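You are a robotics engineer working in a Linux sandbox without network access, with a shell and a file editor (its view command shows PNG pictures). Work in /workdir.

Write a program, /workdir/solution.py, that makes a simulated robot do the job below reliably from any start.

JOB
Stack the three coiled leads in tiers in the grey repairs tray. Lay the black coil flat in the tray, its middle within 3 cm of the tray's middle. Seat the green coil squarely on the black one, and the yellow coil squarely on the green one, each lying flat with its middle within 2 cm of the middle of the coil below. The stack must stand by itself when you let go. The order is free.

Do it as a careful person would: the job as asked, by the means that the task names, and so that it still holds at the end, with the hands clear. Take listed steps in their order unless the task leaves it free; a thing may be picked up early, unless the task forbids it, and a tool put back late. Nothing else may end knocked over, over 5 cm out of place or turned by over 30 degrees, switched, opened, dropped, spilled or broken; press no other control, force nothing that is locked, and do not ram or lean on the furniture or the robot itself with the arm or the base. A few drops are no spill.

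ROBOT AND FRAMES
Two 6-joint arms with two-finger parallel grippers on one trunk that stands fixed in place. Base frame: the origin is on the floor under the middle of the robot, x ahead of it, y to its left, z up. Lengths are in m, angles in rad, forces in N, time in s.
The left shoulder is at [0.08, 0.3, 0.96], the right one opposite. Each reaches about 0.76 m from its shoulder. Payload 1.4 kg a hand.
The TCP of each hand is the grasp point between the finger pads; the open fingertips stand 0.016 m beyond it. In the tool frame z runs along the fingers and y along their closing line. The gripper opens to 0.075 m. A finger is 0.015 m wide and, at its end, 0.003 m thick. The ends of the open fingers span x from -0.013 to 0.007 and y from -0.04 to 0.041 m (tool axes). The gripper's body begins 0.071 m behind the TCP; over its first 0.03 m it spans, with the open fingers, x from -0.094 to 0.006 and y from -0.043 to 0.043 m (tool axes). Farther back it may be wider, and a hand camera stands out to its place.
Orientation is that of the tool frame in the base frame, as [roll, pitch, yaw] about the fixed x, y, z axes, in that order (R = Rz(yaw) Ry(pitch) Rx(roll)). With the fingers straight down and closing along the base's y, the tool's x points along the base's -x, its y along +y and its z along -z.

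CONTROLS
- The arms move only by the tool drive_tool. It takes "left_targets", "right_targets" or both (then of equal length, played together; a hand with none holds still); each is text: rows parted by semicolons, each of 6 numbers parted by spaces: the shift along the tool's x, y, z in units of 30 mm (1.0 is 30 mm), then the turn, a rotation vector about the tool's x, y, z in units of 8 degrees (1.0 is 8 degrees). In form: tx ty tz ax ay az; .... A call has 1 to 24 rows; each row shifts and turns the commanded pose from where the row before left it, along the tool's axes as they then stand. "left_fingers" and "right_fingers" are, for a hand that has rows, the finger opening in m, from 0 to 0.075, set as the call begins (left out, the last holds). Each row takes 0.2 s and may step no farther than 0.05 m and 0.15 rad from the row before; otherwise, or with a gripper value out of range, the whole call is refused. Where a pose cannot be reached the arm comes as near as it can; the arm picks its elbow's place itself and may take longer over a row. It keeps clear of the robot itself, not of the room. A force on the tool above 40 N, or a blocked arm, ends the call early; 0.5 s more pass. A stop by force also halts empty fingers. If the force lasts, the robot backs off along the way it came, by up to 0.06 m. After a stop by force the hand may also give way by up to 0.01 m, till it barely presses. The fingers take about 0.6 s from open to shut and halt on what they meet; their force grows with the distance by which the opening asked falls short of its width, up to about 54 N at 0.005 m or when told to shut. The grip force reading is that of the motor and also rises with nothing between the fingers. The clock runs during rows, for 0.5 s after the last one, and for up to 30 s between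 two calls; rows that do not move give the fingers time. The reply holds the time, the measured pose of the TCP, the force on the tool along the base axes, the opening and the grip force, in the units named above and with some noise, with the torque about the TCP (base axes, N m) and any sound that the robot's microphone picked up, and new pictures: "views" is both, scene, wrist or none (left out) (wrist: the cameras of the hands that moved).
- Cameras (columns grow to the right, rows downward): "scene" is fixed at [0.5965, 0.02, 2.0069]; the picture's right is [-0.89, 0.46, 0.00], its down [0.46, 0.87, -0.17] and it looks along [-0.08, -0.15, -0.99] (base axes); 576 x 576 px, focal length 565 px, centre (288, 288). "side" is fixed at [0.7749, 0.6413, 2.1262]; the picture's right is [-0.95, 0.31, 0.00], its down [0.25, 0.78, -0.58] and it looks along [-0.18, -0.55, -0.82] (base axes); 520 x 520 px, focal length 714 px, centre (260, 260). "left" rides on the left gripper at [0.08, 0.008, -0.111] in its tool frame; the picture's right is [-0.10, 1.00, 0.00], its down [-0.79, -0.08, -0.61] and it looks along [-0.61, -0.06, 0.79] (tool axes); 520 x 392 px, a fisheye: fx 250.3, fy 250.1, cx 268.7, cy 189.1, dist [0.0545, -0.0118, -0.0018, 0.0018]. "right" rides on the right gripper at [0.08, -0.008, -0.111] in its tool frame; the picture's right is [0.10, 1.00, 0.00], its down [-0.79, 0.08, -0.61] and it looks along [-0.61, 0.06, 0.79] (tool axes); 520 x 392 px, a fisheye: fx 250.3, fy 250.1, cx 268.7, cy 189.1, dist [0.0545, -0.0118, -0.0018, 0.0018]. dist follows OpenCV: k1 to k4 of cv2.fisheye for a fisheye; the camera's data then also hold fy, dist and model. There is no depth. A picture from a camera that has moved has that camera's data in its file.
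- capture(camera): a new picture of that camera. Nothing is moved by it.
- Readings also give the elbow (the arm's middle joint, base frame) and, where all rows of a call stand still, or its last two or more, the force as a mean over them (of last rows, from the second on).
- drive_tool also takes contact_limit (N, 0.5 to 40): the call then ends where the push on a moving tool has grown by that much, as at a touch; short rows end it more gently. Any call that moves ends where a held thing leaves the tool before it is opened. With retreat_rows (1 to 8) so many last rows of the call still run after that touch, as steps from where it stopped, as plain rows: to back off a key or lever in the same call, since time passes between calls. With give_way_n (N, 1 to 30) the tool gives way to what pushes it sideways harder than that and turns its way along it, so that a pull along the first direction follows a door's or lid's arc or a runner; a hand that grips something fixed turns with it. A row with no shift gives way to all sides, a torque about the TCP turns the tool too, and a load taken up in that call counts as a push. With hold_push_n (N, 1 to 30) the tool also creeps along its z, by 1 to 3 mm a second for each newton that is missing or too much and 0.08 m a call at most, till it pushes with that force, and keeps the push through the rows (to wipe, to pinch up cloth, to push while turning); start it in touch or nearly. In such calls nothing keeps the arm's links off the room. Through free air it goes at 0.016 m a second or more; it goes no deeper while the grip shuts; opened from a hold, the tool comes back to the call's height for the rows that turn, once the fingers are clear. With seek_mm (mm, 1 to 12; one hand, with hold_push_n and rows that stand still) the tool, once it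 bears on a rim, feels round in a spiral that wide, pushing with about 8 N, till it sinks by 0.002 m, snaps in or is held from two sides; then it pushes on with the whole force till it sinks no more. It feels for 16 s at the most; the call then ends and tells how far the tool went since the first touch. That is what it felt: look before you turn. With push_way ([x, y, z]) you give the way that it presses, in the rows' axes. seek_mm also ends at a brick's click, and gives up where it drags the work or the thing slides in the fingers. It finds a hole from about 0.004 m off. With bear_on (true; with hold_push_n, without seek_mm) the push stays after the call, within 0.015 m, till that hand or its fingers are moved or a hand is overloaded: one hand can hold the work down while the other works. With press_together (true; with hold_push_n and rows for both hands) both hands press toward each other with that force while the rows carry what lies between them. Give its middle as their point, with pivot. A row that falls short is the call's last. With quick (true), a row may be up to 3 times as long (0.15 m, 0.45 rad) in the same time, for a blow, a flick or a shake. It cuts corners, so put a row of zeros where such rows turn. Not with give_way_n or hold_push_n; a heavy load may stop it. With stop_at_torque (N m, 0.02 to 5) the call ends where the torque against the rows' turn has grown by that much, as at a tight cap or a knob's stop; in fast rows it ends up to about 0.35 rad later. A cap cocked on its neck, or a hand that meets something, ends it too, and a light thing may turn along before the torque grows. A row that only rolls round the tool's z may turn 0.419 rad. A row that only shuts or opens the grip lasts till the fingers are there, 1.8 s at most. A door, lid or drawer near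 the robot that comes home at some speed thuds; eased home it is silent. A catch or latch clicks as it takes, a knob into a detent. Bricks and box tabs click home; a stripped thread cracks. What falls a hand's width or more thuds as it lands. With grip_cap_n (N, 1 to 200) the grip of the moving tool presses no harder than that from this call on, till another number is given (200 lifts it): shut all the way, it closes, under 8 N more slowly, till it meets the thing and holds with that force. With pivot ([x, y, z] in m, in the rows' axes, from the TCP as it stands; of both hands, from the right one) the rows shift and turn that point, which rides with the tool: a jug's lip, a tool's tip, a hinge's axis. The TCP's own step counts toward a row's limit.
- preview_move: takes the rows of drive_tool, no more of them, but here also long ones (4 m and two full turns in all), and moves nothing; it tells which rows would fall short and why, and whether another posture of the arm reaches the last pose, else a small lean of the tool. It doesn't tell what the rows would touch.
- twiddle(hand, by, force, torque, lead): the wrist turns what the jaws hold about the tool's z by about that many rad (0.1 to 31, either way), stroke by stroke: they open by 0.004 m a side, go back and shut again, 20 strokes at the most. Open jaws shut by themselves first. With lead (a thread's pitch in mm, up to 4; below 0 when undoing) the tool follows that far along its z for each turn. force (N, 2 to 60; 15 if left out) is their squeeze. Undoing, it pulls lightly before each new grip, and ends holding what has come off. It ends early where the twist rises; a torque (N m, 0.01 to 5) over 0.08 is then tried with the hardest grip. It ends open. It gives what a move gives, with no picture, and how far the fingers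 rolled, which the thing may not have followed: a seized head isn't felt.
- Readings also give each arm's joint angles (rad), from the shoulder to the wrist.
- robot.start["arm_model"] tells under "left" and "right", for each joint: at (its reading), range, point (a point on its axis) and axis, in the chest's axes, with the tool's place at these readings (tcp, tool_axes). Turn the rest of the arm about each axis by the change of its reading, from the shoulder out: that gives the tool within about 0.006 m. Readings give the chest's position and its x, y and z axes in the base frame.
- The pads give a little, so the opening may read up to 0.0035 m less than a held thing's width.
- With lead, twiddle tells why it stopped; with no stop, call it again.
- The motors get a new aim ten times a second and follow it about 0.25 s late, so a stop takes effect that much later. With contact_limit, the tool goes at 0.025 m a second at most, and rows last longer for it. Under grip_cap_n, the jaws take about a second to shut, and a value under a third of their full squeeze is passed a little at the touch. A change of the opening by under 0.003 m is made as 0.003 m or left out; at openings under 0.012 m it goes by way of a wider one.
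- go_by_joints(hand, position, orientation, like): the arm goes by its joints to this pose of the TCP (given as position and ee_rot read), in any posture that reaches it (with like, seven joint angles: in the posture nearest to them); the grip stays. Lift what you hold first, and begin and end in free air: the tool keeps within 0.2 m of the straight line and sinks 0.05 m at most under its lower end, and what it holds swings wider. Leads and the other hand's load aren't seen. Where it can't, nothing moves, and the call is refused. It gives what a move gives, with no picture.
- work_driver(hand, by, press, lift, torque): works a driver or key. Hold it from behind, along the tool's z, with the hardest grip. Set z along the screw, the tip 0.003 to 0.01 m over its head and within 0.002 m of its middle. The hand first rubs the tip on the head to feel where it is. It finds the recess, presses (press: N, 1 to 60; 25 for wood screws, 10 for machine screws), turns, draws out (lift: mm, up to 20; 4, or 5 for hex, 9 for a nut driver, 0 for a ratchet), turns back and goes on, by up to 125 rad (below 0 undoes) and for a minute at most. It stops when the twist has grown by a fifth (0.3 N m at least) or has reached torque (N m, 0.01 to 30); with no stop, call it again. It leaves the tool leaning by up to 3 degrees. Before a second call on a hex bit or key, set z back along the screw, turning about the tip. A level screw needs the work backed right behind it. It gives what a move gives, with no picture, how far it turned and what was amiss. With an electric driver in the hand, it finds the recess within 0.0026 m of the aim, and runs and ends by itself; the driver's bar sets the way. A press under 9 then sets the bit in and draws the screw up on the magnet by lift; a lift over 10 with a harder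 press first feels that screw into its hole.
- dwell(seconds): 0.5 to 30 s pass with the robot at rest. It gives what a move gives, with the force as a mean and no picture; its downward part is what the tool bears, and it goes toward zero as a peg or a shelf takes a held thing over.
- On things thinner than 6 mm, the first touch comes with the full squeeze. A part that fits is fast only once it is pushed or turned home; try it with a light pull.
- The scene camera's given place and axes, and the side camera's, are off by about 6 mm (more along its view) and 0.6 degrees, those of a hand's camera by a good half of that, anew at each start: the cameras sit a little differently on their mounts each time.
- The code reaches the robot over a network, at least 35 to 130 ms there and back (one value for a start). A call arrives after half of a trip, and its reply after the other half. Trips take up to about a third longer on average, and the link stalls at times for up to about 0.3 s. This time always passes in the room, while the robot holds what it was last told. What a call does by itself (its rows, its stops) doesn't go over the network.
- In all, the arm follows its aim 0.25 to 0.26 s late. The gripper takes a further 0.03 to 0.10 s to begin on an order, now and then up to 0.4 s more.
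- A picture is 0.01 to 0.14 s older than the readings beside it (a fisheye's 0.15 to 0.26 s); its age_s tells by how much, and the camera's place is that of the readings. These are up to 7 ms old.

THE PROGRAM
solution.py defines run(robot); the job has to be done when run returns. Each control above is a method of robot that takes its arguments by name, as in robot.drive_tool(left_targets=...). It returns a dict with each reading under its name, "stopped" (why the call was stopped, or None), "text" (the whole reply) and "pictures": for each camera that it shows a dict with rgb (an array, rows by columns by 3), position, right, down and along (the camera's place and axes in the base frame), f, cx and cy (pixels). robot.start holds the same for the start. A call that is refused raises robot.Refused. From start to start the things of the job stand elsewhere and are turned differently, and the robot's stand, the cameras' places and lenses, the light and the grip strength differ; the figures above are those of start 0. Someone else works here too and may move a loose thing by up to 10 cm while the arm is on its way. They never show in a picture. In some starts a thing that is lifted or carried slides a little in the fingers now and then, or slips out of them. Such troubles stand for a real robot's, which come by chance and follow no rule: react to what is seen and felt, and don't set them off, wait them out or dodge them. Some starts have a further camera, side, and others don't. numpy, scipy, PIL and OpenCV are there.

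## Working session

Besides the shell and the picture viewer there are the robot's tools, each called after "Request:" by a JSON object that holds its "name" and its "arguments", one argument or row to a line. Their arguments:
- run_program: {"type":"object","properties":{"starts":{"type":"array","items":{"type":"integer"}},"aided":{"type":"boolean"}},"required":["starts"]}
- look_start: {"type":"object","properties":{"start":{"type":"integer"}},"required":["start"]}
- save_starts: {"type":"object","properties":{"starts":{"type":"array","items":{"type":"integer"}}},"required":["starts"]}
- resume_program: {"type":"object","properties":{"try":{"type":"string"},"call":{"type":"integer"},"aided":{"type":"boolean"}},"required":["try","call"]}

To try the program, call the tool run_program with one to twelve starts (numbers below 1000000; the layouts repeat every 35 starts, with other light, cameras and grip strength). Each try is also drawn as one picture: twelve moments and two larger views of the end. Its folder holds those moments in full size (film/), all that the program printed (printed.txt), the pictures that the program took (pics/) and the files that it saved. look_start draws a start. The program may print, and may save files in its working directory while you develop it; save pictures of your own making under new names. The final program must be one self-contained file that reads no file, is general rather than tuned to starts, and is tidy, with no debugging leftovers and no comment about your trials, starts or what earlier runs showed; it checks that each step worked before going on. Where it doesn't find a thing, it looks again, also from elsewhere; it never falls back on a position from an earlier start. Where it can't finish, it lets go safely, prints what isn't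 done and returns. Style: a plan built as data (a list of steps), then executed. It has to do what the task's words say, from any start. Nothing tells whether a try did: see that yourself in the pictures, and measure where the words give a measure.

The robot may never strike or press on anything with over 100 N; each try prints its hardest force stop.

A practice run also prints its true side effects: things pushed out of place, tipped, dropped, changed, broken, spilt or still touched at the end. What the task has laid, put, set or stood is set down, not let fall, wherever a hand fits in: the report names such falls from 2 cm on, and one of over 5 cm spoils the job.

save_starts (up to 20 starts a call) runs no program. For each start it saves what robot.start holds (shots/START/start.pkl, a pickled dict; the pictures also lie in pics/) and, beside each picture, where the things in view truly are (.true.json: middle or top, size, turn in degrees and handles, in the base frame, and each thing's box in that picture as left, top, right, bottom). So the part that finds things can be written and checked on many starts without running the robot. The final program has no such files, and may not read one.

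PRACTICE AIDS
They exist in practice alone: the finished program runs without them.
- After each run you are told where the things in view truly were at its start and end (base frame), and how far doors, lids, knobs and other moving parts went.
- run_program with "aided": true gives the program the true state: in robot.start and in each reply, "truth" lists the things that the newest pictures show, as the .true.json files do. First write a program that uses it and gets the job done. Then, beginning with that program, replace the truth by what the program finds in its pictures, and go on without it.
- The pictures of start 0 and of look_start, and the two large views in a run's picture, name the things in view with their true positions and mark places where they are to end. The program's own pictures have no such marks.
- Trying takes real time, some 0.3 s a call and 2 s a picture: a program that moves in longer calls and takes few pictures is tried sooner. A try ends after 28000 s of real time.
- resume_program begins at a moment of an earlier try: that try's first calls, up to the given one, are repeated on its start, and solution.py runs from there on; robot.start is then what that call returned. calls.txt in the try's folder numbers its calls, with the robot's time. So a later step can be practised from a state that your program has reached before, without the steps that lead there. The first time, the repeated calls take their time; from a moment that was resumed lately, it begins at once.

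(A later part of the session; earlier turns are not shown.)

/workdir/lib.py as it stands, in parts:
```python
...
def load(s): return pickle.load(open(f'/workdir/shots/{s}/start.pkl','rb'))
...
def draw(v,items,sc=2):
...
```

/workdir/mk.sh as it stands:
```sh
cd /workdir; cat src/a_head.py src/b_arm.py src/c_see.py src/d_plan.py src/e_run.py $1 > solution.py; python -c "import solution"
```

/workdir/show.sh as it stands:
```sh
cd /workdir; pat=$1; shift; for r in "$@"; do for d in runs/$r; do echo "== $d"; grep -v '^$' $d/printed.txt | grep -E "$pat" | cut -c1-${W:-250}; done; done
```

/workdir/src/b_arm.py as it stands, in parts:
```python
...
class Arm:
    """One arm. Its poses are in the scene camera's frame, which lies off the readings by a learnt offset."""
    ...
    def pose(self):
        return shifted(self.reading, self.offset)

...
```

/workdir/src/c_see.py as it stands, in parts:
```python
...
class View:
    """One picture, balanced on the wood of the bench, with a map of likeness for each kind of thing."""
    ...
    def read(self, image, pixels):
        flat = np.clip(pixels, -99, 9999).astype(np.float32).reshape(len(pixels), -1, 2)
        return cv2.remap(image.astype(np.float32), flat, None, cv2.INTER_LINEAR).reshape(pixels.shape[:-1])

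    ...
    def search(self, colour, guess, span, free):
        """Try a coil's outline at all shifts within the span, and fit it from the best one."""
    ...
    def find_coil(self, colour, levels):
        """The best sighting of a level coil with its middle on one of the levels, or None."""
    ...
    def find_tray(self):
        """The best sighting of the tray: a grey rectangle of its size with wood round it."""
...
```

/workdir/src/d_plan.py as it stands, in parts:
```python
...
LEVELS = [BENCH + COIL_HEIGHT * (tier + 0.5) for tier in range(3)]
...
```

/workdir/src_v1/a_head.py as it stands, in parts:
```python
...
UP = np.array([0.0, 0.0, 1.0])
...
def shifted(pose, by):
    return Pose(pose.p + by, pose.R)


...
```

Request:
{"name": "run_program", "arguments": {
  "starts": [17,18,23,28,8,4,2,15,27,34],
  "aided": true
}}

```text
start 17: the program ran to its end; ended at 206 s after 111 calls; force stops 0; side effects: none; picture: runs/013_start17/film.png
truly, at the start (base frame, m): coiled lead middle [0.58, 0.335, 0.915], turned -72.0 degrees; repairs tray top [0.697, 0.0, 0.904], turned -90.0 degrees; coiled lead middle [0.499, -0.273, 0.915], turned 93.0 degrees; coiled lead middle [0.802, -0.327, 0.915], turned 80.0 degrees; case lid middle [0.132, -0.567, 1.06], turned to 0.0 degrees (shut 0.0, open 88.0); offcut of cable middle [0.388, -0.453, 0.883]; microphone case middle [0.149, -0.646, 1.074], turned -168.0 degrees; foil pack middle [0.21, -0.655, 0.715], turned -80.0 degrees; manual middle [0.566, -0.62, 0.904], turned -76.0 degrees; remote control middle [0.576, -0.65, 0.915], turned -20.0 degrees
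truly, at the end (base frame, m): coiled lead middle [0.681, 0.003, 0.919], turned -64.0 degrees; repairs tray top [0.7, -0.002, 0.904], turned -90.0 degrees; coiled lead middle [0.679, -0.002, 0.949], turned 78.0 degrees; coiled lead middle [0.679, 0.001, 0.98], turned 59.0 degrees; offcut of cable middle [0.388, -0.455, 0.882]; case lid middle [0.132, -0.567, 1.06], turned to 0.0 degrees (shut 0.0, open 88.0); microphone case middle [0.149, -0.646, 1.074], turned -168.0 degrees
truly, parts that move: case lid turns from 0 (shut) to 88 (open) degrees: 0 at the start, 0 to 0 on the way, 0 at the end; channel four level knob turns from 0 (shut) to 270 (open) degrees: 110 at the start, 110 to 110 on the way, 110 at the end; channel three level knob turns from 0 (shut) to 270 (open) degrees: 160 at the start, 160 to 160 on the way, 160 at the end; channel four bass knob turns from 0 (shut) to 270 (open) degrees: 70 at the start, 70 to 70 on the way, 70 at the end; channel three bass knob turns from 0 (shut) to 270 (open) degrees: 110 at the start, 110 to 110 on the way, 110 at the end; channel two level knob turns from 0 (shut) to 270 (open) degrees: 135 at the start, 135 to 135 on the way, 135 at the end; channel four treble knob turns from 0 (shut) to 270 (open) degrees: 135 at the start, 135 to 135 on the way, 135 at the end; channel three treble knob turns from 0 (shut) to 270 (open) degrees: 70 at the start, 70 to 70 on the way, 70 at the end

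start 18: the program ran to its end; ended at 257 s after 144 calls; force stops 0; side effects: none; picture: runs/013_start18/film.png
truly, at the start (base frame, m): coiled lead middle [0.568, 0.376, 0.915], turned -114.0 degrees; repairs tray top [0.675, 0.05, 0.904], turned -90.0 degrees; coiled lead middle [0.65, -0.193, 0.915], turned -5.0 degrees; coiled lead middle [0.833, -0.298, 0.915], turned -81.0 degrees; offcut of cable middle [0.438, -0.403, 0.883]; case lid middle [0.182, -0.517, 1.06], turned to 0.0 degrees (shut 0.0, open 88.0); foil pack middle [0.26, -0.605, 0.715], turned -80.0 degrees; rear case latch middle [0.271, -0.526, 1.174], turned to -0.0 degrees (shut 0.0, open 80.0); microphone case middle [0.199, -0.596, 1.074], turned -168.0 degrees; manual middle [0.616, -0.57, 0.904], turned -76.0 degrees; channel four level knob middle [0.758, 0.569, 0.944], turned to 110.0 degrees (shut 0.0, open 270.0); remote control middle [0.626, -0.6, 0.915], turned -20.0 degrees; front case latch middle [0.104, -0.562, 1.174], turned to -0.0 degrees (shut 0.0, open 80.0); channel three level knob middle [0.758, 0.619, 0.944], turned to 160.0 degrees (shut 0.0, open 270.0)
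truly, at the end (base frame, m): coiled lead middle [0.66, 0.046, 0.919], turned -105.0 degrees; repairs tray top [0.677, 0.051, 0.904], turned -90.0 degrees; coiled lead middle [0.66, 0.045, 0.95], turned -32.0 degrees; coiled lead middle [0.654, 0.056, 0.98], turned 23.0 degrees; case lid middle [0.182, -0.517, 1.06], turned to 0.0 degrees (shut 0.0, open 88.0); offcut of cable middle [0.437, -0.403, 0.882]; rear case latch middle [0.271, -0.526, 1.174], turned to -0.0 degrees (shut 0.0, open 80.0); microphone case middle [0.199, -0.596, 1.074], turned -168.0 degrees; front case latch middle [0.104, -0.562, 1.174], turned to -0.0 degrees (shut 0.0, open 80.0); foil pack middle [0.26, -0.605, 0.715], turned -80.0 degrees
truly, parts that move: case lid turns from 0 (shut) to 88 (open) degrees: 0 at the start, 0 to 0 on the way, 0 at the end; rear case latch turns from 0 (shut) to 80 (open) degrees: -0 at the start, -0 to -0 on the way, -0 at the end; channel four level knob turns from 0 (shut) to 270 (open) degrees: 110 at the start, 110 to 110 on the way, 110 at the end; front case latch turns from 0 (shut) to 80 (open) degrees: -0 at the start, -0 to -0 on the way, -0 at the end; channel three level knob turns from 0 (shut) to 270 (open) degrees: 160 at the start, 160 to 160 on the way, 160 at the end; channel four bass knob turns from 0 (shut) to 270 (open) degrees: 70 at the start, 70 to 70 on the way, 70 at the end; channel three bass knob turns from 0 (shut) to 270 (open) degrees: 110 at the start, 110 to 110 on the way, 110 at the end; channel two level knob turns from 0 (shut) to 270 (open) degrees: 135 at the start, 135 to 135 on the way, 135 at the end

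start 23: the program ran to its end; ended at 186 s after 109 calls; force stops 0; side effects: none; picture: runs/013_start23/film.png
truly, at the start (base frame, m): coiled lead middle [0.468, 0.513, 0.915], turned 21.0 degrees; repairs tray top [0.57, 0.178, 0.904], turned -90.0 degrees; coiled lead middle [0.549, -0.166, 0.915], turned -178.0 degrees; coiled lead middle [0.751, -0.117, 0.915], turned 6.0 degrees; offcut of cable middle [0.438, -0.453, 0.883]; foil pack middle [0.26, -0.655, 0.715], turned -80.0 degrees; channel four level knob middle [0.653, 0.697, 0.944], turned to 110.0 degrees (shut 0.0, open 270.0); channel three level knob middle [0.653, 0.747, 0.944], turned to 160.0 degrees (shut 0.0, open 270.0); channel two level knob middle [0.653, 0.797, 0.944], turned to 135.0 degrees (shut 0.0, open 270.0); channel four bass knob middle [0.696, 0.697, 0.944], turned to 70.0 degrees (shut 0.0, open 270.0); manual middle [0.616, -0.62, 0.904], turned -76.0 degrees
truly, at the end (base frame, m): coiled lead middle [0.551, 0.175, 0.919], turned 8.0 degrees; repairs tray top [0.571, 0.177, 0.904], turned -90.0 degrees; coiled lead middle [0.548, 0.178, 0.95], turned -139.0 degrees; coiled lead middle [0.547, 0.182, 0.98], turned 75.0 degrees; case lid middle [0.182, -0.567, 1.06], turned to 0.0 degrees (shut 0.0, open 88.0); offcut of cable middle [0.438, -0.453, 0.883]; repairs tray middle [0.571, 0.177, 0.925], turned -90.0 degrees; microphone case middle [0.199, -0.646, 1.074], turned -168.0 degrees
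truly, parts that move: channel four level knob turns from 0 (shut) to 270 (open) degrees: 110 at the start, 110 to 110 on the way, 110 at the end; channel three level knob turns from 0 (shut) to 270 (open) degrees: 160 at the start, 160 to 160 on the way, 160 at the end; channel two level knob turns from 0 (shut) to 270 (open) degrees: 135 at the start, 135 to 135 on the way, 135 at the end; channel four bass knob turns from 0 (shut) to 270 (open) degrees: 70 at the start, 70 to 70 on the way, 70 at the end; channel three bass knob turns from 0 (shut) to 270 (open) degrees: 110 at the start, 110 to 110 on the way, 110 at the end; channel four treble knob turns from 0 (shut) to 270 (open) degrees: 135 at the start, 135 to 135 on the way, 135 at the end; channel two bass knob turns from 0 (shut) to 270 (open) degrees: 160 at the start, 160 to 160 on the way, 160 at the end; channel one level knob turns from 0 (shut) to 270 (open) degrees: 70 at the start, 70 to 70 on the way, 70 at the end

start 28: the program ran to its end; ended at 187 s after 104 calls; force stops 0; side effects: none; picture: runs/013_start28/film.png
truly, at the start (base frame, m): coiled lead middle [0.592, 0.351, 0.915], turned -87.0 degrees; repairs tray top [0.52, 0.142, 0.904], turned -90.0 degrees; coiled lead middle [0.411, -0.136, 0.915], turned 149.0 degrees; coiled lead middle [0.679, -0.23, 0.915], turned -119.0 degrees; case lid middle [0.132, -0.617, 1.06], turned to 0.0 degrees (shut 0.0, open 88.0); offcut of cable middle [0.388, -0.503, 0.883]; microphone case middle [0.149, -0.696, 1.074], turned -168.0 degrees; repairs tray middle [0.52, 0.142, 0.925], turned -90.0 degrees; front case latch middle [0.054, -0.662, 1.174], turned to -0.0 degrees (shut 0.0, open 80.0); foil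 pack middle [0.21, -0.705, 0.715], turned -80.0 degrees; manual middle [0.566, -0.67, 0.904], turned -76.0 degrees; headphones middle [0.1, -0.866, 1.074], turned -22.0 degrees; remote control middle [0.576, -0.7, 0.915], turned -20.0 degrees
truly, at the end (base frame, m): coiled lead middle [0.512, 0.143, 0.919], turned -172.0 degrees; repairs tray top [0.521, 0.142, 0.904], turned -90.0 degrees; coiled lead middle [0.504, 0.135, 0.95], turned -168.0 degrees; coiled lead middle [0.505, 0.136, 0.98], turned -70.0 degrees; offcut of cable middle [0.388, -0.503, 0.883]; case lid middle [0.132, -0.617, 1.06], turned to 0.0 degrees (shut 0.0, open 88.0); rear case latch middle [0.221, -0.626, 1.174], turned to -0.0 degrees (shut 0.0, open 80.0); repairs tray middle [0.521, 0.142, 0.925], turned -90.0 degrees; microphone case middle [0.149, -0.696, 1.074], turned -168.0 degrees; front case latch middle [0.054, -0.662, 1.174], turned to -0.0 degrees (shut 0.0, open 80.0)
truly, parts that move: case lid turns from 0 (shut) to 88 (open) degrees: 0 at the start, 0 to 0 on the way, 0 at the end; front case latch turns from 0 (shut) to 80 (open) degrees: -0 at the start, -0 to -0 on the way, -0 at the end; channel four level knob turns from 0 (shut) to 270 (open) degrees: 110 at the start, 110 to 110 on the way, 110 at the end; channel four bass knob turns from 0 (shut) to 270 (open) degrees: 70 at the start, 70 to 70 on the way, 70 at the end; channel four treble knob turns from 0 (shut) to 270 (open) degrees: 135 at the start, 135 to 135 on the way, 135 at the end; channel four input slides from 0 (shut) to 0 (open) mm: -0 at the start, -0 to -0 on the way, -0 at the end; channel three level knob turns from 0 (shut) to 270 (open) degrees: 160 at the start, 160 to 160 on the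 way, 160 at the end; channel three bass knob turns from 0 (shut) to 270 (open) degrees: 110 at the start, 110 to 110 on the way, 110 at the end

start 8: the program ran to its end; ended at 189 s after 111 calls; force stops 0; side effects: none; picture: runs/013_start8/film.png
truly, at the start (base frame, m): coiled lead middle [0.673, 0.14, 0.915], turned -81.0 degrees; repairs tray top [0.673, -0.1, 0.904], turned -90.0 degrees; coiled lead middle [0.581, -0.429, 0.915], turned 63.0 degrees; coiled lead middle [0.798, -0.355, 0.915], turned 84.0 degrees; offcut of cable middle [0.388, -0.553, 0.883]; case lid middle [0.132, -0.667, 1.06], turned to 0.0 degrees (shut 0.0, open 88.0); microphone case middle [0.149, -0.746, 1.074], turned -168.0 degrees; manual middle [0.566, -0.72, 0.904], turned -76.0 degrees; foil pack middle [0.21, -0.755, 0.715], turned -80.0 degrees
truly, at the end (base frame, m): coiled lead middle [0.66, -0.099, 0.919], turned 111.0 degrees; repairs tray top [0.673, -0.1, 0.904], turned -90.0 degrees; coiled lead middle [0.662, -0.099, 0.95], turned 137.0 degrees; coiled lead middle [0.657, -0.103, 0.98], turned 100.0 degrees; offcut of cable middle [0.388, -0.553, 0.883]; case lid middle [0.132, -0.667, 1.06], turned to 0.0 degrees (shut 0.0, open 88.0)
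truly, parts that move: case lid turns from 0 (shut) to 88 (open) degrees: 0 at the start, 0 to 0 on the way, 0 at the end; channel four level knob turns from 0 (shut) to 270 (open) degrees: 110 at the start, 110 to 110 on the way, 110 at the end; channel four bass knob turns from 0 (shut) to 270 (open) degrees: 70 at the start, 70 to 70 on the way, 70 at the end; channel three level knob turns from 0 (shut) to 270 (open) degrees: 160 at the start, 160 to 160 on the way, 160 at the end; channel four treble knob turns from 0 (shut) to 270 (open) degrees: 135 at the start, 135 to 135 on the way, 135 at the end; channel three bass knob turns from 0 (shut) to 270 (open) degrees: 110 at the start, 110 to 110 on the way, 110 at the end; channel four input slides from 0 (shut) to 0 (open) mm: -0 at the start, -0 to -0 on the way, -0 at the end; channel three treble knob turns from 0 (shut) to 270 (open) degrees: 70 at the start, 70 to 70 on the way, 70 at the end

start 4: the program ran to its end; ended at 122 s after 67 calls; force stops 0; side effects: none; picture: runs/013_start4/film.png
truly, at the start (base frame, m): coiled lead middle [0.671, 0.304, 0.915], turned -39.0 degrees; repairs tray top [0.62, 0.022, 0.904], turned -90.0 degrees; coiled lead middle [0.512, -0.237, 0.915], turned 149.0 degrees; coiled lead middle [0.791, -0.32, 0.915], turned -131.0 degrees; offcut of cable middle [0.488, -0.553, 0.883]; case lid middle [0.232, -0.667, 1.06], turned to 0.0 degrees (shut 0.0, open 88.0); repairs tray middle [0.62, 0.022, 0.925], turned -90.0 degrees
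truly, at the end (base frame, m): coiled lead middle [0.618, 0.023, 0.919], turned -71.0 degrees; repairs tray top [0.625, 0.018, 0.904], turned -89.0 degrees; coiled lead middle [0.622, 0.021, 0.949], turned 105.0 degrees; coiled lead middle [0.623, 0.017, 0.98], turned -88.0 degrees; case lid middle [0.232, -0.667, 1.06], turned to 0.0 degrees (shut 0.0, open 88.0); offcut of cable middle [0.488, -0.553, 0.883]; rear case latch middle [0.321, -0.676, 1.174], turned to -0.0 degrees (shut 0.0, open 80.0); front case latch middle [0.154, -0.712, 1.174], turned to -0.0 degrees (shut 0.0, open 80.0)
truly, parts that move: case lid turns from 0 (shut) to 88 (open) degrees: 0 at the start, 0 to 0 on the way, 0 at the end; rear case latch turns from 0 (shut) to 80 (open) degrees: -0 at the start, -0 to -0 on the way, -0 at the end; channel four level knob turns from 0 (shut) to 270 (open) degrees: 110 at the start, 110 to 110 on the way, 110 at the end; channel four bass knob turns from 0 (shut) to 270 (open) degrees: 70 at the start, 70 to 70 on the way, 70 at the end; channel four treble knob turns from 0 (shut) to 270 (open) degrees: 135 at the start, 135 to 135 on the way, 135 at the end; channel three level knob turns from 0 (shut) to 270 (open) degrees: 160 at the start, 160 to 160 on the way, 160 at the end; channel three bass knob turns from 0 (shut) to 270 (open) degrees: 110 at the start, 110 to 110 on the way, 110 at the end; channel four input slides from 0 (shut) to 0 (open) mm: -0 at the start, -0 to -0 on the way, -0 at the end

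start 2: the program ran to its end; ended at 100 s after 63 calls; force stops 0; side effects: none; picture: runs/013_start2/film.png
truly, at the start (base frame, m): coiled lead middle [0.456, 0.111, 0.915], turned 162.0 degrees; repairs tray top [0.481, -0.15, 0.904], turned -90.0 degrees; coiled lead middle [0.444, -0.396, 0.915], turned 91.0 degrees; coiled lead middle [0.696, -0.302, 0.915], turned -10.0 degrees; offcut of cable middle [0.438, -0.603, 0.883]; channel four level knob middle [0.564, 0.369, 0.944], turned to 110.0 degrees (shut 0.0, open 270.0); channel three level knob middle [0.564, 0.419, 0.944], turned to 160.0 degrees (shut 0.0, open 270.0); repairs tray middle [0.481, -0.15, 0.925], turned -90.0 degrees; channel two level knob middle [0.564, 0.469, 0.944], turned to 135.0 degrees (shut 0.0, open 270.0); channel four bass knob middle [0.607, 0.369, 0.944], turned to 70.0 degrees (shut 0.0, open 270.0); channel three bass knob middle [0.607, 0.419, 0.944], turned to 110.0 degrees (shut 0.0, open 270.0); channel one level knob middle [0.564, 0.519, 0.944], turned to 70.0 degrees (shut 0.0, open 270.0); channel two bass knob middle [0.607, 0.469, 0.944], turned to 160.0 degrees (shut 0.0, open 270.0); small mixer middle [0.626, 0.444, 0.917], turned -90.0 degrees; channel four treble knob middle [0.65, 0.369, 0.944], turned to 135.0 degrees (shut 0.0, open 270.0); channel three treble knob middle [0.65, 0.419, 0.944], turned to 70.0 degrees (shut 0.0, open 270.0)
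truly, at the end (base frame, m): coiled lead middle [0.48, -0.152, 0.919], turned -152.0 degrees; repairs tray top [0.481, -0.15, 0.904], turned -90.0 degrees; coiled lead middle [0.479, -0.152, 0.95], turned 96.0 degrees; coiled lead middle [0.473, -0.15, 0.979], turned -24.0 degrees; repairs tray middle [0.481, -0.15, 0.925], turned -90.0 degrees; channel four level knob middle [0.564, 0.369, 0.944], turned to 110.0 degrees (shut 0.0, open 270.0); channel three level knob middle [0.564, 0.419, 0.944], turned to 160.0 degrees (shut 0.0, open 270.0); channel two level knob middle [0.564, 0.469, 0.944], turned to 135.0 degrees (shut 0.0, open 270.0); channel four bass knob middle [0.607, 0.369, 0.944], turned to 70.0 degrees (shut 0.0, open 270.0); offcut of cable middle [0.438, -0.603, 0.883]; channel three bass knob middle [0.607, 0.419, 0.944], turned to 110.0 degrees (shut 0.0, open 270.0); channel one level knob middle [0.564, 0.519, 0.944], turned to 70.0 degrees (shut 0.0, open 270.0); channel two bass knob middle [0.607, 0.469, 0.944], turned to 160.0 degrees (shut 0.0, open 270.0); case lid middle [0.182, -0.717, 1.06], turned to 0.0 degrees (shut 0.0, open 88.0); small mixer middle [0.626, 0.444, 0.917], turned -90.0 degrees; channel four treble knob middle [0.65, 0.369, 0.944], turned to 135.0 degrees (shut 0.0, open 270.0)
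truly, parts that move: channel four level knob turns from 0 (shut) to 270 (open) degrees: 110 at the start, 110 to 110 on the way, 110 at the end; channel three level knob turns from 0 (shut) to 270 (open) degrees: 160 at the start, 160 to 160 on the way, 160 at the end; channel two level knob turns from 0 (shut) to 270 (open) degrees: 135 at the start, 135 to 135 on the way, 135 at the end; channel four bass knob turns from 0 (shut) to 270 (open) degrees: 70 at the start, 70 to 70 on the way, 70 at the end; channel three bass knob turns from 0 (shut) to 270 (open) degrees: 110 at the start, 110 to 110 on the way, 110 at the end; channel one level knob turns from 0 (shut) to 270 (open) degrees: 70 at the start, 70 to 70 on the way, 70 at the end; channel two bass knob turns from 0 (shut) to 270 (open) degrees: 160 at the start, 160 to 160 on the way, 160 at the end; channel four treble knob turns from 0 (shut) to 270 (open) degrees: 135 at the start, 135 to 135 on the way, 135 at the end

start 15: the program ran to its end; ended at 136 s after 81 calls; force stops 0; side effects: none; picture: runs/013_start15/film.png
truly, at the start (base frame, m): coiled lead middle [0.566, 0.353, 0.915], turned 133.0 degrees; repairs tray top [0.57, -0.005, 0.904], turned -90.0 degrees; coiled lead middle [0.455, -0.287, 0.915], turned 121.0 degrees; coiled lead middle [0.686, -0.31, 0.915], turned 125.0 degrees; offcut of cable middle [0.438, -0.503, 0.883]; case lid middle [0.182, -0.617, 1.06], turned to 0.0 degrees (shut 0.0, open 88.0); repairs tray middle [0.57, -0.005, 0.925], turned -90.0 degrees; channel four level knob middle [0.653, 0.514, 0.944], turned to 110.0 degrees (shut 0.0, open 270.0); rear case latch middle [0.271, -0.626, 1.174], turned to -0.0 degrees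 (shut 0.0, open 80.0); channel three level knob middle [0.653, 0.564, 0.944], turned to 160.0 degrees (shut 0.0, open 270.0); foil pack middle [0.26, -0.705, 0.715], turned -80.0 degrees; channel four bass knob middle [0.696, 0.514, 0.944], turned to 70.0 degrees (shut 0.0, open 270.0)
truly, at the end (base frame, m): coiled lead middle [0.576, -0.013, 0.919], turned 178.0 degrees; repairs tray top [0.574, -0.004, 0.904], turned -90.0 degrees; coiled lead middle [0.581, -0.014, 0.949], turned 75.0 degrees; coiled lead middle [0.582, -0.015, 0.979], turned -173.0 degrees; offcut of cable middle [0.438, -0.503, 0.883]; case lid middle [0.182, -0.617, 1.06], turned to 0.0 degrees (shut 0.0, open 88.0); rear case latch middle [0.271, -0.626, 1.174], turned to -0.0 degrees (shut 0.0, open 80.0); microphone case middle [0.199, -0.696, 1.074], turned -168.0 degrees; repairs tray middle [0.574, -0.004, 0.925], turned -90.0 degrees
truly, parts that move: case lid turns from 0 (shut) to 88 (open) degrees: 0 at the start, 0 to 0 on the way, 0 at the end; channel four level knob turns from 0 (shut) to 270 (open) degrees: 110 at the start, 110 to 110 on the way, 110 at the end; rear case latch turns from 0 (shut) to 80 (open) degrees: -0 at the start, -0 to -0 on the way, -0 at the end; channel three level knob turns from 0 (shut) to 270 (open) degrees: 160 at the start, 160 to 160 on the way, 160 at the end; channel four bass knob turns from 0 (shut) to 270 (open) degrees: 70 at the start, 70 to 70 on the way, 70 at the end; channel four treble knob turns from 0 (shut) to 270 (open) degrees: 135 at the start, 135 to 135 on the way, 135 at the end; channel three bass knob turns from 0 (shut) to 270 (open) degrees: 110 at the start, 110 to 110 on the way, 110 at the end; channel two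 level knob turns from 0 (shut) to 270 (open) degrees: 135 at the start, 135 to 135 on the way, 135 at the end

start 27: the program ran to its end; ended at 143 s after 85 calls; force stops 0; side effects: none; picture: runs/013_start27/film.png
truly, at the start (base frame, m): coiled lead middle [0.683, 0.244, 0.915], turned 86.0 degrees; repairs tray top [0.642, 0.0, 0.904], turned -90.0 degrees; coiled lead middle [0.604, -0.367, 0.915], turned 8.0 degrees; coiled lead middle [0.817, -0.347, 0.915], turned 87.0 degrees; offcut of cable middle [0.438, -0.453, 0.883]; case lid middle [0.182, -0.567, 1.06], turned to 0.0 degrees (shut 0.0, open 88.0); foil pack middle [0.26, -0.655, 0.715], turned -80.0 degrees; rear case latch middle [0.271, -0.576, 1.174], turned to -0.0 degrees (shut 0.0, open 80.0); microphone case middle [0.199, -0.646, 1.074], turned -168.0 degrees; manual middle [0.616, -0.62, 0.904], turned -76.0 degrees
truly, at the end (base frame, m): coiled lead middle [0.635, 0.002, 0.919], turned 73.0 degrees; repairs tray top [0.644, -0.001, 0.904], turned -90.0 degrees; coiled lead middle [0.634, 0.006, 0.95], turned 77.0 degrees; coiled lead middle [0.634, 0.002, 0.98], turned 124.0 degrees; offcut of cable middle [0.438, -0.453, 0.883]; case lid middle [0.182, -0.567, 1.06], turned to 0.0 degrees (shut 0.0, open 88.0); rear case latch middle [0.271, -0.576, 1.174], turned to -0.0 degrees (shut 0.0, open 80.0); front case latch middle [0.104, -0.612, 1.174], turned to -0.0 degrees (shut 0.0, open 80.0); microphone case middle [0.199, -0.646, 1.074], turned -168.0 degrees
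truly, parts that move: case lid turns from 0 (shut) to 88 (open) degrees: 0 at the start, 0 to 0 on the way, 0 at the end; rear case latch turns from 0 (shut) to 80 (open) degrees: -0 at the start, -0 to -0 on the way, -0 at the end; front case latch turns from 0 (shut) to 80 (open) degrees: -0 at the start, -0 to -0 on the way, -0 at the end; channel four level knob turns from 0 (shut) to 270 (open) degrees: 110 at the start, 110 to 110 on the way, 110 at the end; channel four bass knob turns from 0 (shut) to 270 (open) degrees: 70 at the start, 70 to 70 on the way, 70 at the end; channel four treble knob turns from 0 (shut) to 270 (open) degrees: 135 at the start, 135 to 135 on the way, 135 at the end; channel three level knob turns from 0 (shut) to 270 (open) degrees: 160 at the start, 160 to 160 on the way, 160 at the end; channel three bass knob turns from 0 (shut) to 270 (open) degrees: 110 at the start, 110 to 110 on the way, 110 at the end

start 34: the program ran to its end; ended at 120 s after 71 calls; force stops 0; side effects: none; picture: runs/013_start34/film.png
truly, at the start (base frame, m): coiled lead middle [0.495, 0.234, 0.915], turned 61.0 degrees; repairs tray top [0.52, -0.061, 0.904], turned -90.0 degrees; coiled lead middle [0.46, -0.31, 0.918], turned -90.0 degrees; coiled lead middle [0.799, -0.266, 0.915], turned -145.0 degrees; case lid middle [0.132, -0.567, 1.06], turned to 0.1 degrees (shut 0.0, open 88.0); rear case latch middle [0.221, -0.576, 1.174], turned to -0.0 degrees (shut 0.0, open 80.0); offcut of cable middle [0.388, -0.453, 0.883]; microphone case middle [0.149, -0.646, 1.074], turned -168.0 degrees; front case latch middle [0.054, -0.612, 1.174], turned to -0.0 degrees (shut 0.0, open 80.0); channel four level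 knob middle [0.603, 0.457, 0.944], turned to 110.0 degrees (shut 0.0, open 270.0); headphone stand middle [0.1, -0.816, 1.056], turned -22.0 degrees; foil pack middle [0.21, -0.655, 0.715], turned -80.0 degrees; channel three level knob middle [0.603, 0.507, 0.944], turned to 160.0 degrees (shut 0.0, open 270.0); headphones middle [0.1, -0.816, 1.074], turned -22.0 degrees; channel four bass knob middle [0.646, 0.457, 0.944], turned to 70.0 degrees (shut 0.0, open 270.0); manual middle [0.566, -0.62, 0.904], turned -76.0 degrees
truly, at the end (base frame, m): coiled lead middle [0.523, -0.063, 0.919], turned 109.0 degrees; repairs tray top [0.526, -0.066, 0.904], turned -90.0 degrees; coiled lead middle [0.52, -0.066, 0.95], turned -125.0 degrees; coiled lead middle [0.515, -0.07, 0.98], turned -130.0 degrees; offcut of cable middle [0.388, -0.454, 0.883]; case lid middle [0.132, -0.567, 1.06], turned to 0.1 degrees (shut 0.0, open 88.0); rear case latch middle [0.221, -0.576, 1.174], turned to -0.0 degrees (shut 0.0, open 80.0); microphone case middle [0.149, -0.646, 1.074], turned -168.0 degrees; front case latch middle [0.054, -0.612, 1.174], turned to -0.0 degrees (shut 0.0, open 80.0); repairs tray middle [0.526, -0.066, 0.925], turned -90.0 degrees; channel four level knob middle [0.603, 0.457, 0.944], turned to 110.0 degrees (shut 0.0, open 270.0); foil pack middle [0.21, -0.655, 0.715], turned -80.0 degrees; channel three level knob middle [0.603, 0.507, 0.944], turned to 160.0 degrees (shut 0.0, open 270.0)
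truly, parts that move: case lid turns from 0 (shut) to 88 (open) degrees: 0.1 at the start, 0.1 to 0.1 on the way, 0.1 at the end; rear case latch turns from 0 (shut) to 80 (open) degrees: -0 at the start, -0 to -0 on the way, -0 at the end; front case latch turns from 0 (shut) to 80 (open) degrees: -0 at the start, -0 to -0 on the way, -0 at the end; channel four level knob turns from 0 (shut) to 270 (open) degrees: 110 at the start, 110 to 110 on the way, 110 at the end; channel three level knob turns from 0 (shut) to 270 (open) degrees: 160 at the start, 160 to 160 on the way, 160 at the end; channel four bass knob turns from 0 (shut) to 270 (open) degrees: 70 at the start, 70 to 70 on the way, 70 at the end; channel four treble knob turns from 0 (shut) to 270 (open) degrees: 135 at the start, 135 to 135 on the way, 135 at the end; channel three bass knob turns from 0 (shut) to 270 (open) degrees: 110 at the start, 110 to 110 on the way, 110 at the end
```

```bash
cd /workdir; python sum.py '013*'
```

```text
013_start15 [6, 7, 2] Tlb t0/h15 Trg t0/h11 Try SLIP BACK x Try SLIP BACK x Try t0/h-1 81 clock 135.7
013_start17 [19, 4, 3] Tlb t14/h4 Trg SLIP BACK x Trg SLIP BACK x Trg SLIP BACK x Trg t12/h-2 Dry Try SLIP BACK x Try t10/h-1 111 clock 205.5
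013_start18 [18, 2, 9] Tlb t0/h5 Trg t12/h6 Dry Dry Try via SLIP BACK x Try via SLIP BACK x Try via SLIP BACK x Try via SLIP BACK x Try via t0/h0 Tly t4/h-13 144 clock 256.6
013_start2 [2, 2, 5] Trb t0/h4 Trg t0/h1 Try t0/h-7 63 clock 99.5
013_start23 [21, 2, 4] Tlb t0/h-2 Trg via t0/h-3 Tlg t0/h0 Dry Try via t0/h-4 Tly t0/h-2 109 clock 185.6
013_start27 [10, 4, 3] Tlb t0/h4 Trg t2/h3 Dry Dry Try t8/h1 85 clock 143.2
013_start28 [None, None, 38] Tlb CHG x Tlb t0/h1 Tlg SLIP BACK x Tlg SLIP BACK x Tlg t0/h-6 Try SLIP BACK x Try t0/h3 Not found: black Not done: the black coil is no Not done: the green coil is no Not done: the yellow coil is n 104 clock 187.3
013_start34 [2, 4, 6] Tlb t0/h7 OOR Trg t0/h-4 Dry Try t0/h-1 71 clock 120.2
013_start4 [13, 5, 4] Tlb t0/h1 Trg t4/h5 Dry Try t6/h-4 67 clock 121.7
013_start8 [16, 4, 6] Tlb via t0/h3 Trb t0/h2 Trg CHG BACK t0/h-5 x Trg t2/h2 Dry Try t2/h2 111 clock 188.8
```

```bash
cd /workdir; cat > sum2.py <<'E'
import re,sys,glob
for d in sorted(sum([glob.glob('runs/'+p) for p in sys.argv[1:]],[])):
    L=[l.rstrip() for l in open(d+'/printed.txt') if l.strip()];cur=None;out=[]
    for l in L:
        w=l.split()
        if w[0]=='TAKE': cur=[w[1][0]+w[2][0],'a'+w[4],'p'+w[6]];out.append(cur);k=0
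        elif w[0]=='take': cur+=[w[2][0],'w%.1f'%(float(w[4])*1e3),'e'+w[8][:-1]]
        elif w[0]=='!!' and 'left the tool' in l: cur.append('SLIP@'+re.search(r'row (\d+)',l)[1])
        elif w[0]=='LAY': first=True
        elif w[0].startswith('see@') and cur and len(cur)==6 and w[1]=='wrist':
            m=re.search(r'd (\[.*?\]) (\[.*?\])',l);cur.append(m[1]+m[2].replace('.','').replace('  ',' ').replace('[ ','['))
    print(d[5:]);[print('    ',*c) for c in out]
E
python sum2.py '013*15' '013*17' '013*18' '013*28' '013*t4' '013*27'; W=330 sh show.sh 'SURVEY' '013_start28' | tail -4
```

```text
013_start15
     lb a83 p47 T w20.9 e1 [5 0 -1][-1 -1 0]
     rg a-139 p47 T w19.4 e2 [-1 0 -6][-1 -4 0]
     ry a104 p47 T w21.4 e0 SLIP@8
     ry a104 p47 T w21.4 e1 SLIP@5
     ry a97 p47 T w19.6 e2 [-6 -2 -5][-0 -5 -0]
013_start17
     lb a151 p42 T w18.0 e1 [2 0 -3][3 -4 0]
     rg a-155 p47 T w16.8 e1 SLIP@5
     rg a-155 p47 T w18.5 e2 SLIP@5
     rg a-155 p47 T w16.3 e1 SLIP@7
     rg a-155 p47 T w17.3 e1 [6 4 -4][0 -1 0]
     ry a29 p47 T w16.0 e6 SLIP@9
     ry a83 p47 T w22.0 e3 [6 6 -3][-2 -3 0]
013_start18
     lb a-155 p47 T w23.3 e1 [8 1 -1][-1 -5 0]
     rg a151 p47 T w15.9 e-2 [6 2 0][2 -1 -0]
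     ry a-25 p35 T w14.9 e2 SLIP@5
     ry a-25 p35 T w14.9 e3 SLIP@8
     ry a-25 p35 T w14.9 e2 SLIP@5
     ry a20 p42 T w14.9 e5 SLIP@4
     ry a20 p42 T w14.9 e4 [3 1 -13][3 0 -0]
     ly a76 p47 T w22.8 e1 [11 -5 -1][-5 -7 0]
013_start27
     lb a29 p47 T w16.8 e3 [7 0 3][4 -1 0]
     rg a76 p47 T w20.2 e4 [5 13 -2][0 -3 0]
     ry a29 p47 T w23.0 e-2 [-3 12 -3][9 0 0]
013_start28
     lb a-155 p26 F w42.1 e47
     lb a-155 p42 T w16.1 e-2 [0 4 3][-3 6 -0]
     lg a29 p35 T w15.0 e2 SLIP@5
     lg a-147 p47 T w18.4 e2 SLIP@5
     lg a29 p35 T w15.0 e0 [-7 3 -6][-7 -4 0]
     ry a-139 p47 T w19.6 e0 SLIP@7
     ry a-139 p47 T w19.3 e5 [3 1 -1][-8 -2 -0]
013_start4
     lb a151 p47 T w19.6 e3 [2 -3 0][-0 -4 -0]
     rg a-164 p47 T w15.0 e0 [1 3 -2][2 -2 0]
     ry a11 p47 T w22.2 e3 [1 -3 -5][1 -2 0]
SURVEY call 47 t87 tray [531 152] T[521 142 925] tilt 0 | yellow [691 -225 915] t0 T[679 -230 915] tilt 0 | black [520 149 919] t0 T[512 143 919] tilt 0 | green [412 -124 915] t0 T[404 -129 915] tilt 0
SURVEY call 65 t115 tray [531 152] T[521 142 925] tilt 0 | yellow [691 -225 915] t0 T[679 -230 915] tilt 0 | black [520 149 919] t0 T[512 143 919] tilt 0 | green [514 143 949] t0 T[504 135 950] tilt 1
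SURVEY call 76 t135 tray [531 152] T[521 142 925] tilt 0 | black [520 149 919] t0 T[512 143 919] tilt 0 | green [514 143 949] t0 T[504 135 950] tilt 1 | yellow [694 -194 915] t0 T[682 -200 915] tilt 0
SURVEY call 104 t187 tray [675 781] T[521 142 925] tilt 0 | yellow [529 177 915] t0 T[512 143 919] tilt 0 | green [511 144 945] t27 T[504 135 950] tilt 0
```

```bash
cd /workdir; W=170 sh show.sh '!!' '013_start18' '013_start15' '013_start34'| cut -c1-170; grep -n '' runs/013_start18/calls.txt | sed -n '62,70p' | tr '\n' ';'; cat > x2.py <<'E'

def run(robot):
    arm=Arm(robot,'right');print({k:robot.start[k] for k in ('right_grip_width','right_grip_force','clock')})
    for k in range(14):
        a=arm.aim;b=shifted(a,0.008*UP)
        r=robot.drive_tool(right_targets=' '.join('%.4f'%v for v in np.r_[a.R.T@(b.p-a.p)/.03,0,0,0]),views='wrist');arm.aim=b
        print(k,r['clock'],r['right_position'][2],r['right_grip_width'],r['right_grip_force'],r['stopped'],[(t['centre'],t.get('tilt')) for t in r.get('truth') or [] if t['name']=='coiled lead' and t['centre'][1]<-.15])
    print('\n'*3000)
E
sh mk.sh x2.py
```

```text
== runs/013_start18
      !! call 73 ['stopped in row 5 (right hand): the held thing left the tool; the commanded pose is now the measured one']
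      !! call 82 ['stopped in row 8 (right hand): the held thing left the tool; the commanded pose is now the measured one']
      !! call 91 ['stopped in row 5 (right hand): the held thing left the tool; the commanded pose is now the measured one']
      !! call 100 ['stopped in row 4 (right hand): the held thing left the tool; the commanded pose is now the measured one']
== runs/013_start15
      !! call 51 ['stopped in row 8 (right hand): the held thing left the tool; the commanded pose is now the measured one']
      !! call 60 ['stopped in row 5 (right hand): the held thing left the tool; the commanded pose is now the measured one']
== runs/013_start34
      !! call 19 ["left hand out of reach, approached as far as the arm can: row 1 (row 1: the arm can't take that pose from this posture; short by 0.0 m and 0.052 rad)"]
62:62 108.1 s drive_tool;63:63 109.7 s drive_tool;64:64 112.7 s drive_tool;65:65 114.7 s drive_tool;66:66 118.7 s drive_tool;67:67 118.8 s capture;68:68 125.6 s drive_tool;69:69 125.7 s capture;70:70 125.8 s capture;
```

Request:
{"name": "resume_program", "arguments": {
  "try": "013_start18",
  "call": 72,
  "aided": true
}}

```text
start 18: the program ran to its end; ended at 141 s after 14 calls; force stops 0; side effects: none; picture: runs/014_start18/film.png
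truly, at the start (base frame, m): coiled lead middle [0.568, 0.376, 0.915], turned -114.0 degrees; repairs tray top [0.675, 0.05, 0.904], turned -90.0 degrees; coiled lead middle [0.65, -0.193, 0.915], turned -5.0 degrees; coiled lead middle [0.833, -0.298, 0.915], turned -81.0 degrees; offcut of cable middle [0.438, -0.403, 0.883]; case lid middle [0.182, -0.517, 1.06], turned to 0.0 degrees (shut 0.0, open 88.0); foil pack middle [0.26, -0.605, 0.715], turned -80.0 degrees; rear case latch middle [0.271, -0.526, 1.174], turned to -0.0 degrees (shut 0.0, open 80.0); microphone case middle [0.199, -0.596, 1.074], turned -168.0 degrees; manual middle [0.616, -0.57, 0.904], turned -76.0 degrees; channel four level knob middle [0.758, 0.569, 0.944], turned to 110.0 degrees (shut 0.0, open 270.0); remote control middle [0.626, -0.6, 0.915], turned -20.0 degrees; front case latch middle [0.104, -0.562, 1.174], turned to -0.0 degrees (shut 0.0, open 80.0); channel three level knob middle [0.758, 0.619, 0.944], turned to 160.0 degrees (shut 0.0, open 270.0)
truly, at the end (base frame, m): coiled lead middle [0.66, 0.046, 0.919], turned -105.0 degrees; repairs tray top [0.677, 0.051, 0.904], turned -90.0 degrees; coiled lead middle [0.66, 0.045, 0.95], turned -32.0 degrees; coiled lead middle [0.613, -0.305, 0.915], turned -88.0 degrees; offcut of cable middle [0.438, -0.403, 0.883]; manual middle [0.616, -0.57, 0.904], turned -76.0 degrees; remote control middle [0.626, -0.6, 0.915], turned -20.0 degrees; rear case latch middle [0.271, -0.526, 1.174], turned to -0.0 degrees (shut 0.0, open 80.0); repairs tray middle [0.677, 0.051, 0.925], turned -90.0 degrees; case lid middle [0.182, -0.517, 1.06], turned to 0.0 degrees (shut 0.0, open 88.0)
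truly, parts that move: case lid turns from 0 (shut) to 88 (open) degrees: 0 at the start, 0 to 0 on the way, 0 at the end; rear case latch turns from 0 (shut) to 80 (open) degrees: -0 at the start, -0 to -0 on the way, -0 at the end; channel four level knob turns from 0 (shut) to 270 (open) degrees: 110 at the start, 110 to 110 on the way, 110 at the end; front case latch turns from 0 (shut) to 80 (open) degrees: -0 at the start, -0 to -0 on the way, -0 at the end; channel three level knob turns from 0 (shut) to 270 (open) degrees: 160 at the start, 160 to 160 on the way, 160 at the end; channel four bass knob turns from 0 (shut) to 270 (open) degrees: 70 at the start, 70 to 70 on the way, 70 at the end; channel three bass knob turns from 0 (shut) to 270 (open) degrees: 110 at the start, 110 to 110 on the way, 110 at the end; channel two level knob turns from 0 (shut) to 270 (open) degrees: 135 at the start, 135 to 135 on the way, 135 at the end
```

```bash
cd /workdir; W=170 sh show.sh '.' '014_start18'; W=140 sh show.sh '.' '013_start18' | grep -B7 'call 73' | cut -c1-140; cd runs/014_start18/pics; ls *right.png | tr '\n' ' '; cd /workdir; python - <<'E'
import cv2,glob,numpy as np
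fs=sorted(glob.glob('runs/014_start18/pics/*right.png'))[-14:][:9]
ims=[cv2.imread(f)[20:250,60:460] for f in fs]
cv2.imwrite('v/a.png',np.vstack([np.hstack(ims[k:k+3]) for k in range(0,9,3)]))
E
```

```text
== runs/014_start18
{'right_grip_width': 0.0149, 'right_grip_force': 50.7, 'clock': 129.4}
0 130.2 0.9314 0.0149 49.1 None [([0.618, -0.303, 0.916], 1)]
1 131.0 0.9336 0.0149 50.4 None [([0.613, -0.303, 0.918], 2)]
2 131.8 0.9369 0.0149 49.8 None [([0.613, -0.304, 0.92], 2)]
3 132.6 0.9483 0.0169 0.1 None [([0.613, -0.305, 0.915], 0)]
4 133.4 0.9538 0.0 38.5 stopped in row 1 (right hand): the held thing left the tool; the commanded pose is now the measured one [([0.613, -0.305, 0.915], 0)]
5 134.2 0.9569 0.0 39.0 None [([0.613, -0.305, 0.915], 0)]
6 135.0 0.9668 0.0 38.5 None [([0.613, -0.305, 0.915], 0)]
7 135.8 0.9792 0.0 38.8 None [([0.613, -0.305, 0.915], 0)]
8 136.6 0.9869 0.0 38.9 None [([0.613, -0.305, 0.915], 0)]
9 137.3 0.9952 0.0 38.7 None [([0.613, -0.305, 0.915], 0)]
10 138.1 1.003 0.0 38.6 None [([0.613, -0.305, 0.915], 0)]
11 138.9 1.0108 0.0 38.8 None [([0.613, -0.305, 0.915], 0)]
12 139.8 1.0182 0.0 38.9 None [([0.613, -0.305, 0.915], 0)]
13 140.6 1.0265 0.0 38.8 None [([0.613, -0.305, 0.915], 0)]
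   draw -> True
SURVEY call 67 t119 tray [680 62]  | yellow [619 -286 915] t0 T[620 -297 915] tilt 0 | black [662 60 919] t0 T[660 46 919] tilt 0 | green [6
 TAKE right yellow angle -25 pitch 35 reach 0.536
    see@69 wrist yellow d [2 -1 1] [-2.  0. -0.] q0.95 s0.93 
     go [598 -340 923] err [1 0 2] F [2.5, -1.1, 2.9] w 0.042 
   take -> True w 0.0149 err [0 1 2] read z 930 F [-3.7, 0.7, 1.2]
 LAY right yellow [0.47  0.05  0.915]
      !! call 73 ['stopped in row 5 (right hand): the held thing left the tool; the commanded pose is now the measured one']
093_right.png 094_right.png 095_right.png 096_right.png 098_right.png 099_right.png 100_right.png 101_right.png 102_right.png 103_right.png 104_right.png 105_right.png 106_right.png 108_right.png 
```

```bash
cd /workdir; W=200 sh show.sh '.' '013_start28' | tail -16 | cut -c1-160; ls runs/013_start28/pics/*.png | tail -7; python - <<'E'
exec(open('lib.py').read())
import glob
fs=sorted(glob.glob('runs/013_start28/pics/*.png'))[-7:];ims=[]
for f in fs:
    p=json.load(open(f[:-4]+'.json'));p['rgb']=cv2.imread(f)[...,::-1].copy();v=View(p)
    t=v.find_tray();items=[('tray',t.pose,(0,0,255))] if t else []
    s=f[-13:]+(' tray %s q%.2f s%.2f'%(t.pose.p.round(3),*t[1:]) if t else ' none')
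    for c,z in (('yellow',.979),):
        t=v.find_coil(c,[z]+LEVELS)
        if t: items.append((c,t.pose,(255,0,0)));s+=' %s %s q%.2f s%.2f'%(c,t.pose.p.round(3),*t[1:])
    print(s);ims.append(cv2.resize(draw(v,items,1),(460,400)))
ims=[ims[k] for k in (1,3,4,6)]
cv2.imwrite('v/a.png',np.vstack([np.hstack(ims[:2]),np.hstack(ims[2:])]))
E
```

```text
    see@85 scene yellow d [-14 3 0] [ 0. -0.  1.] q0.97 s0.52 [502 149 999]T[493 142 997] tilt 2
     go [460 169 1018] err [0 0 -2] F [-1.3, -1.6, -1.7] w 0.0193 
    see@87 wrist yellow d [0 1 0] [-7. -3. -0.] q0.94 s0.87 
    see@88 scene yellow d [-1 1 0] [ 1. -1.  2.] q0.99 s0.55 [512 145 1002]T[503 138 1001] tilt 2
     go [460 169 1005] err [0 0 -4] F [5.4, 6.9, 0.3] w 0.0193 
     go [460 169 990] err [-1 1 6] F [3.8, 5.7, 3.4] w 0.0193 
   release [514 143 979] tilt 0 reach 0.605 offset [0 13 2] high 3
     go [459 171 1036] err [3 1 13] F [0.1, 0.1, 0.9] w 0.0352 
   lay -> True
     go [380 210 1140] err [15 -6 3] F [-3.3, 2.2, -4.6] w 0.0347 
SURVEY call 104 t187 tray [675 781] T[521 142 925] tilt 0 | yellow [529 177 915] t0 T[512 143 919] tilt 0 | green [511 144 945] t27 T[504 135 950] tilt 0
Not found: black
Not done: the black coil is not seated on the tray
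Not done: the green coil is not seated on the black coil
Not done: the yellow coil is not seated on the green coil
END calls 104 clock 187.3
runs/013_start28/pics/113_scene.png
runs/013_start28/pics/114_scene.png
runs/013_start28/pics/115_side.png
runs/013_start28/pics/117_scene.png
runs/013_start28/pics/118_left.png
runs/013_start28/pics/121_scene.png
runs/013_start28/pics/122_right.png
113_scene.png tray [0.675 0.781 0.925] q0.82 s0.65 yellow [0.514 0.145 0.98 ] q0.96 s1.00
114_scene.png tray [0.675 0.781 0.925] q0.82 s0.65 yellow [0.514 0.145 0.98 ] q0.96 s1.00
/115_side.png tray [0.522 0.147 0.925] q0.86 s1.00 yellow [0.508 0.144 0.979] q0.75 s1.00
117_scene.png tray [0.675 0.781 0.925] q0.82 s0.65 yellow [0.514 0.145 0.98 ] q0.96 s1.00
/118_left.png tray [0.609 0.733 0.925] q0.56 s0.52 yellow [0.514 0.124 0.981] q0.54 s1.00
121_scene.png tray [0.675 0.781 0.925] q0.82 s0.65 yellow [0.514 0.145 0.98 ] q0.97 s1.00
122_right.png tray [ 1.097 -0.079  0.925] q0.16 s1.00 yellow [0.495 0.139 0.946] q0.70 s1.00
```

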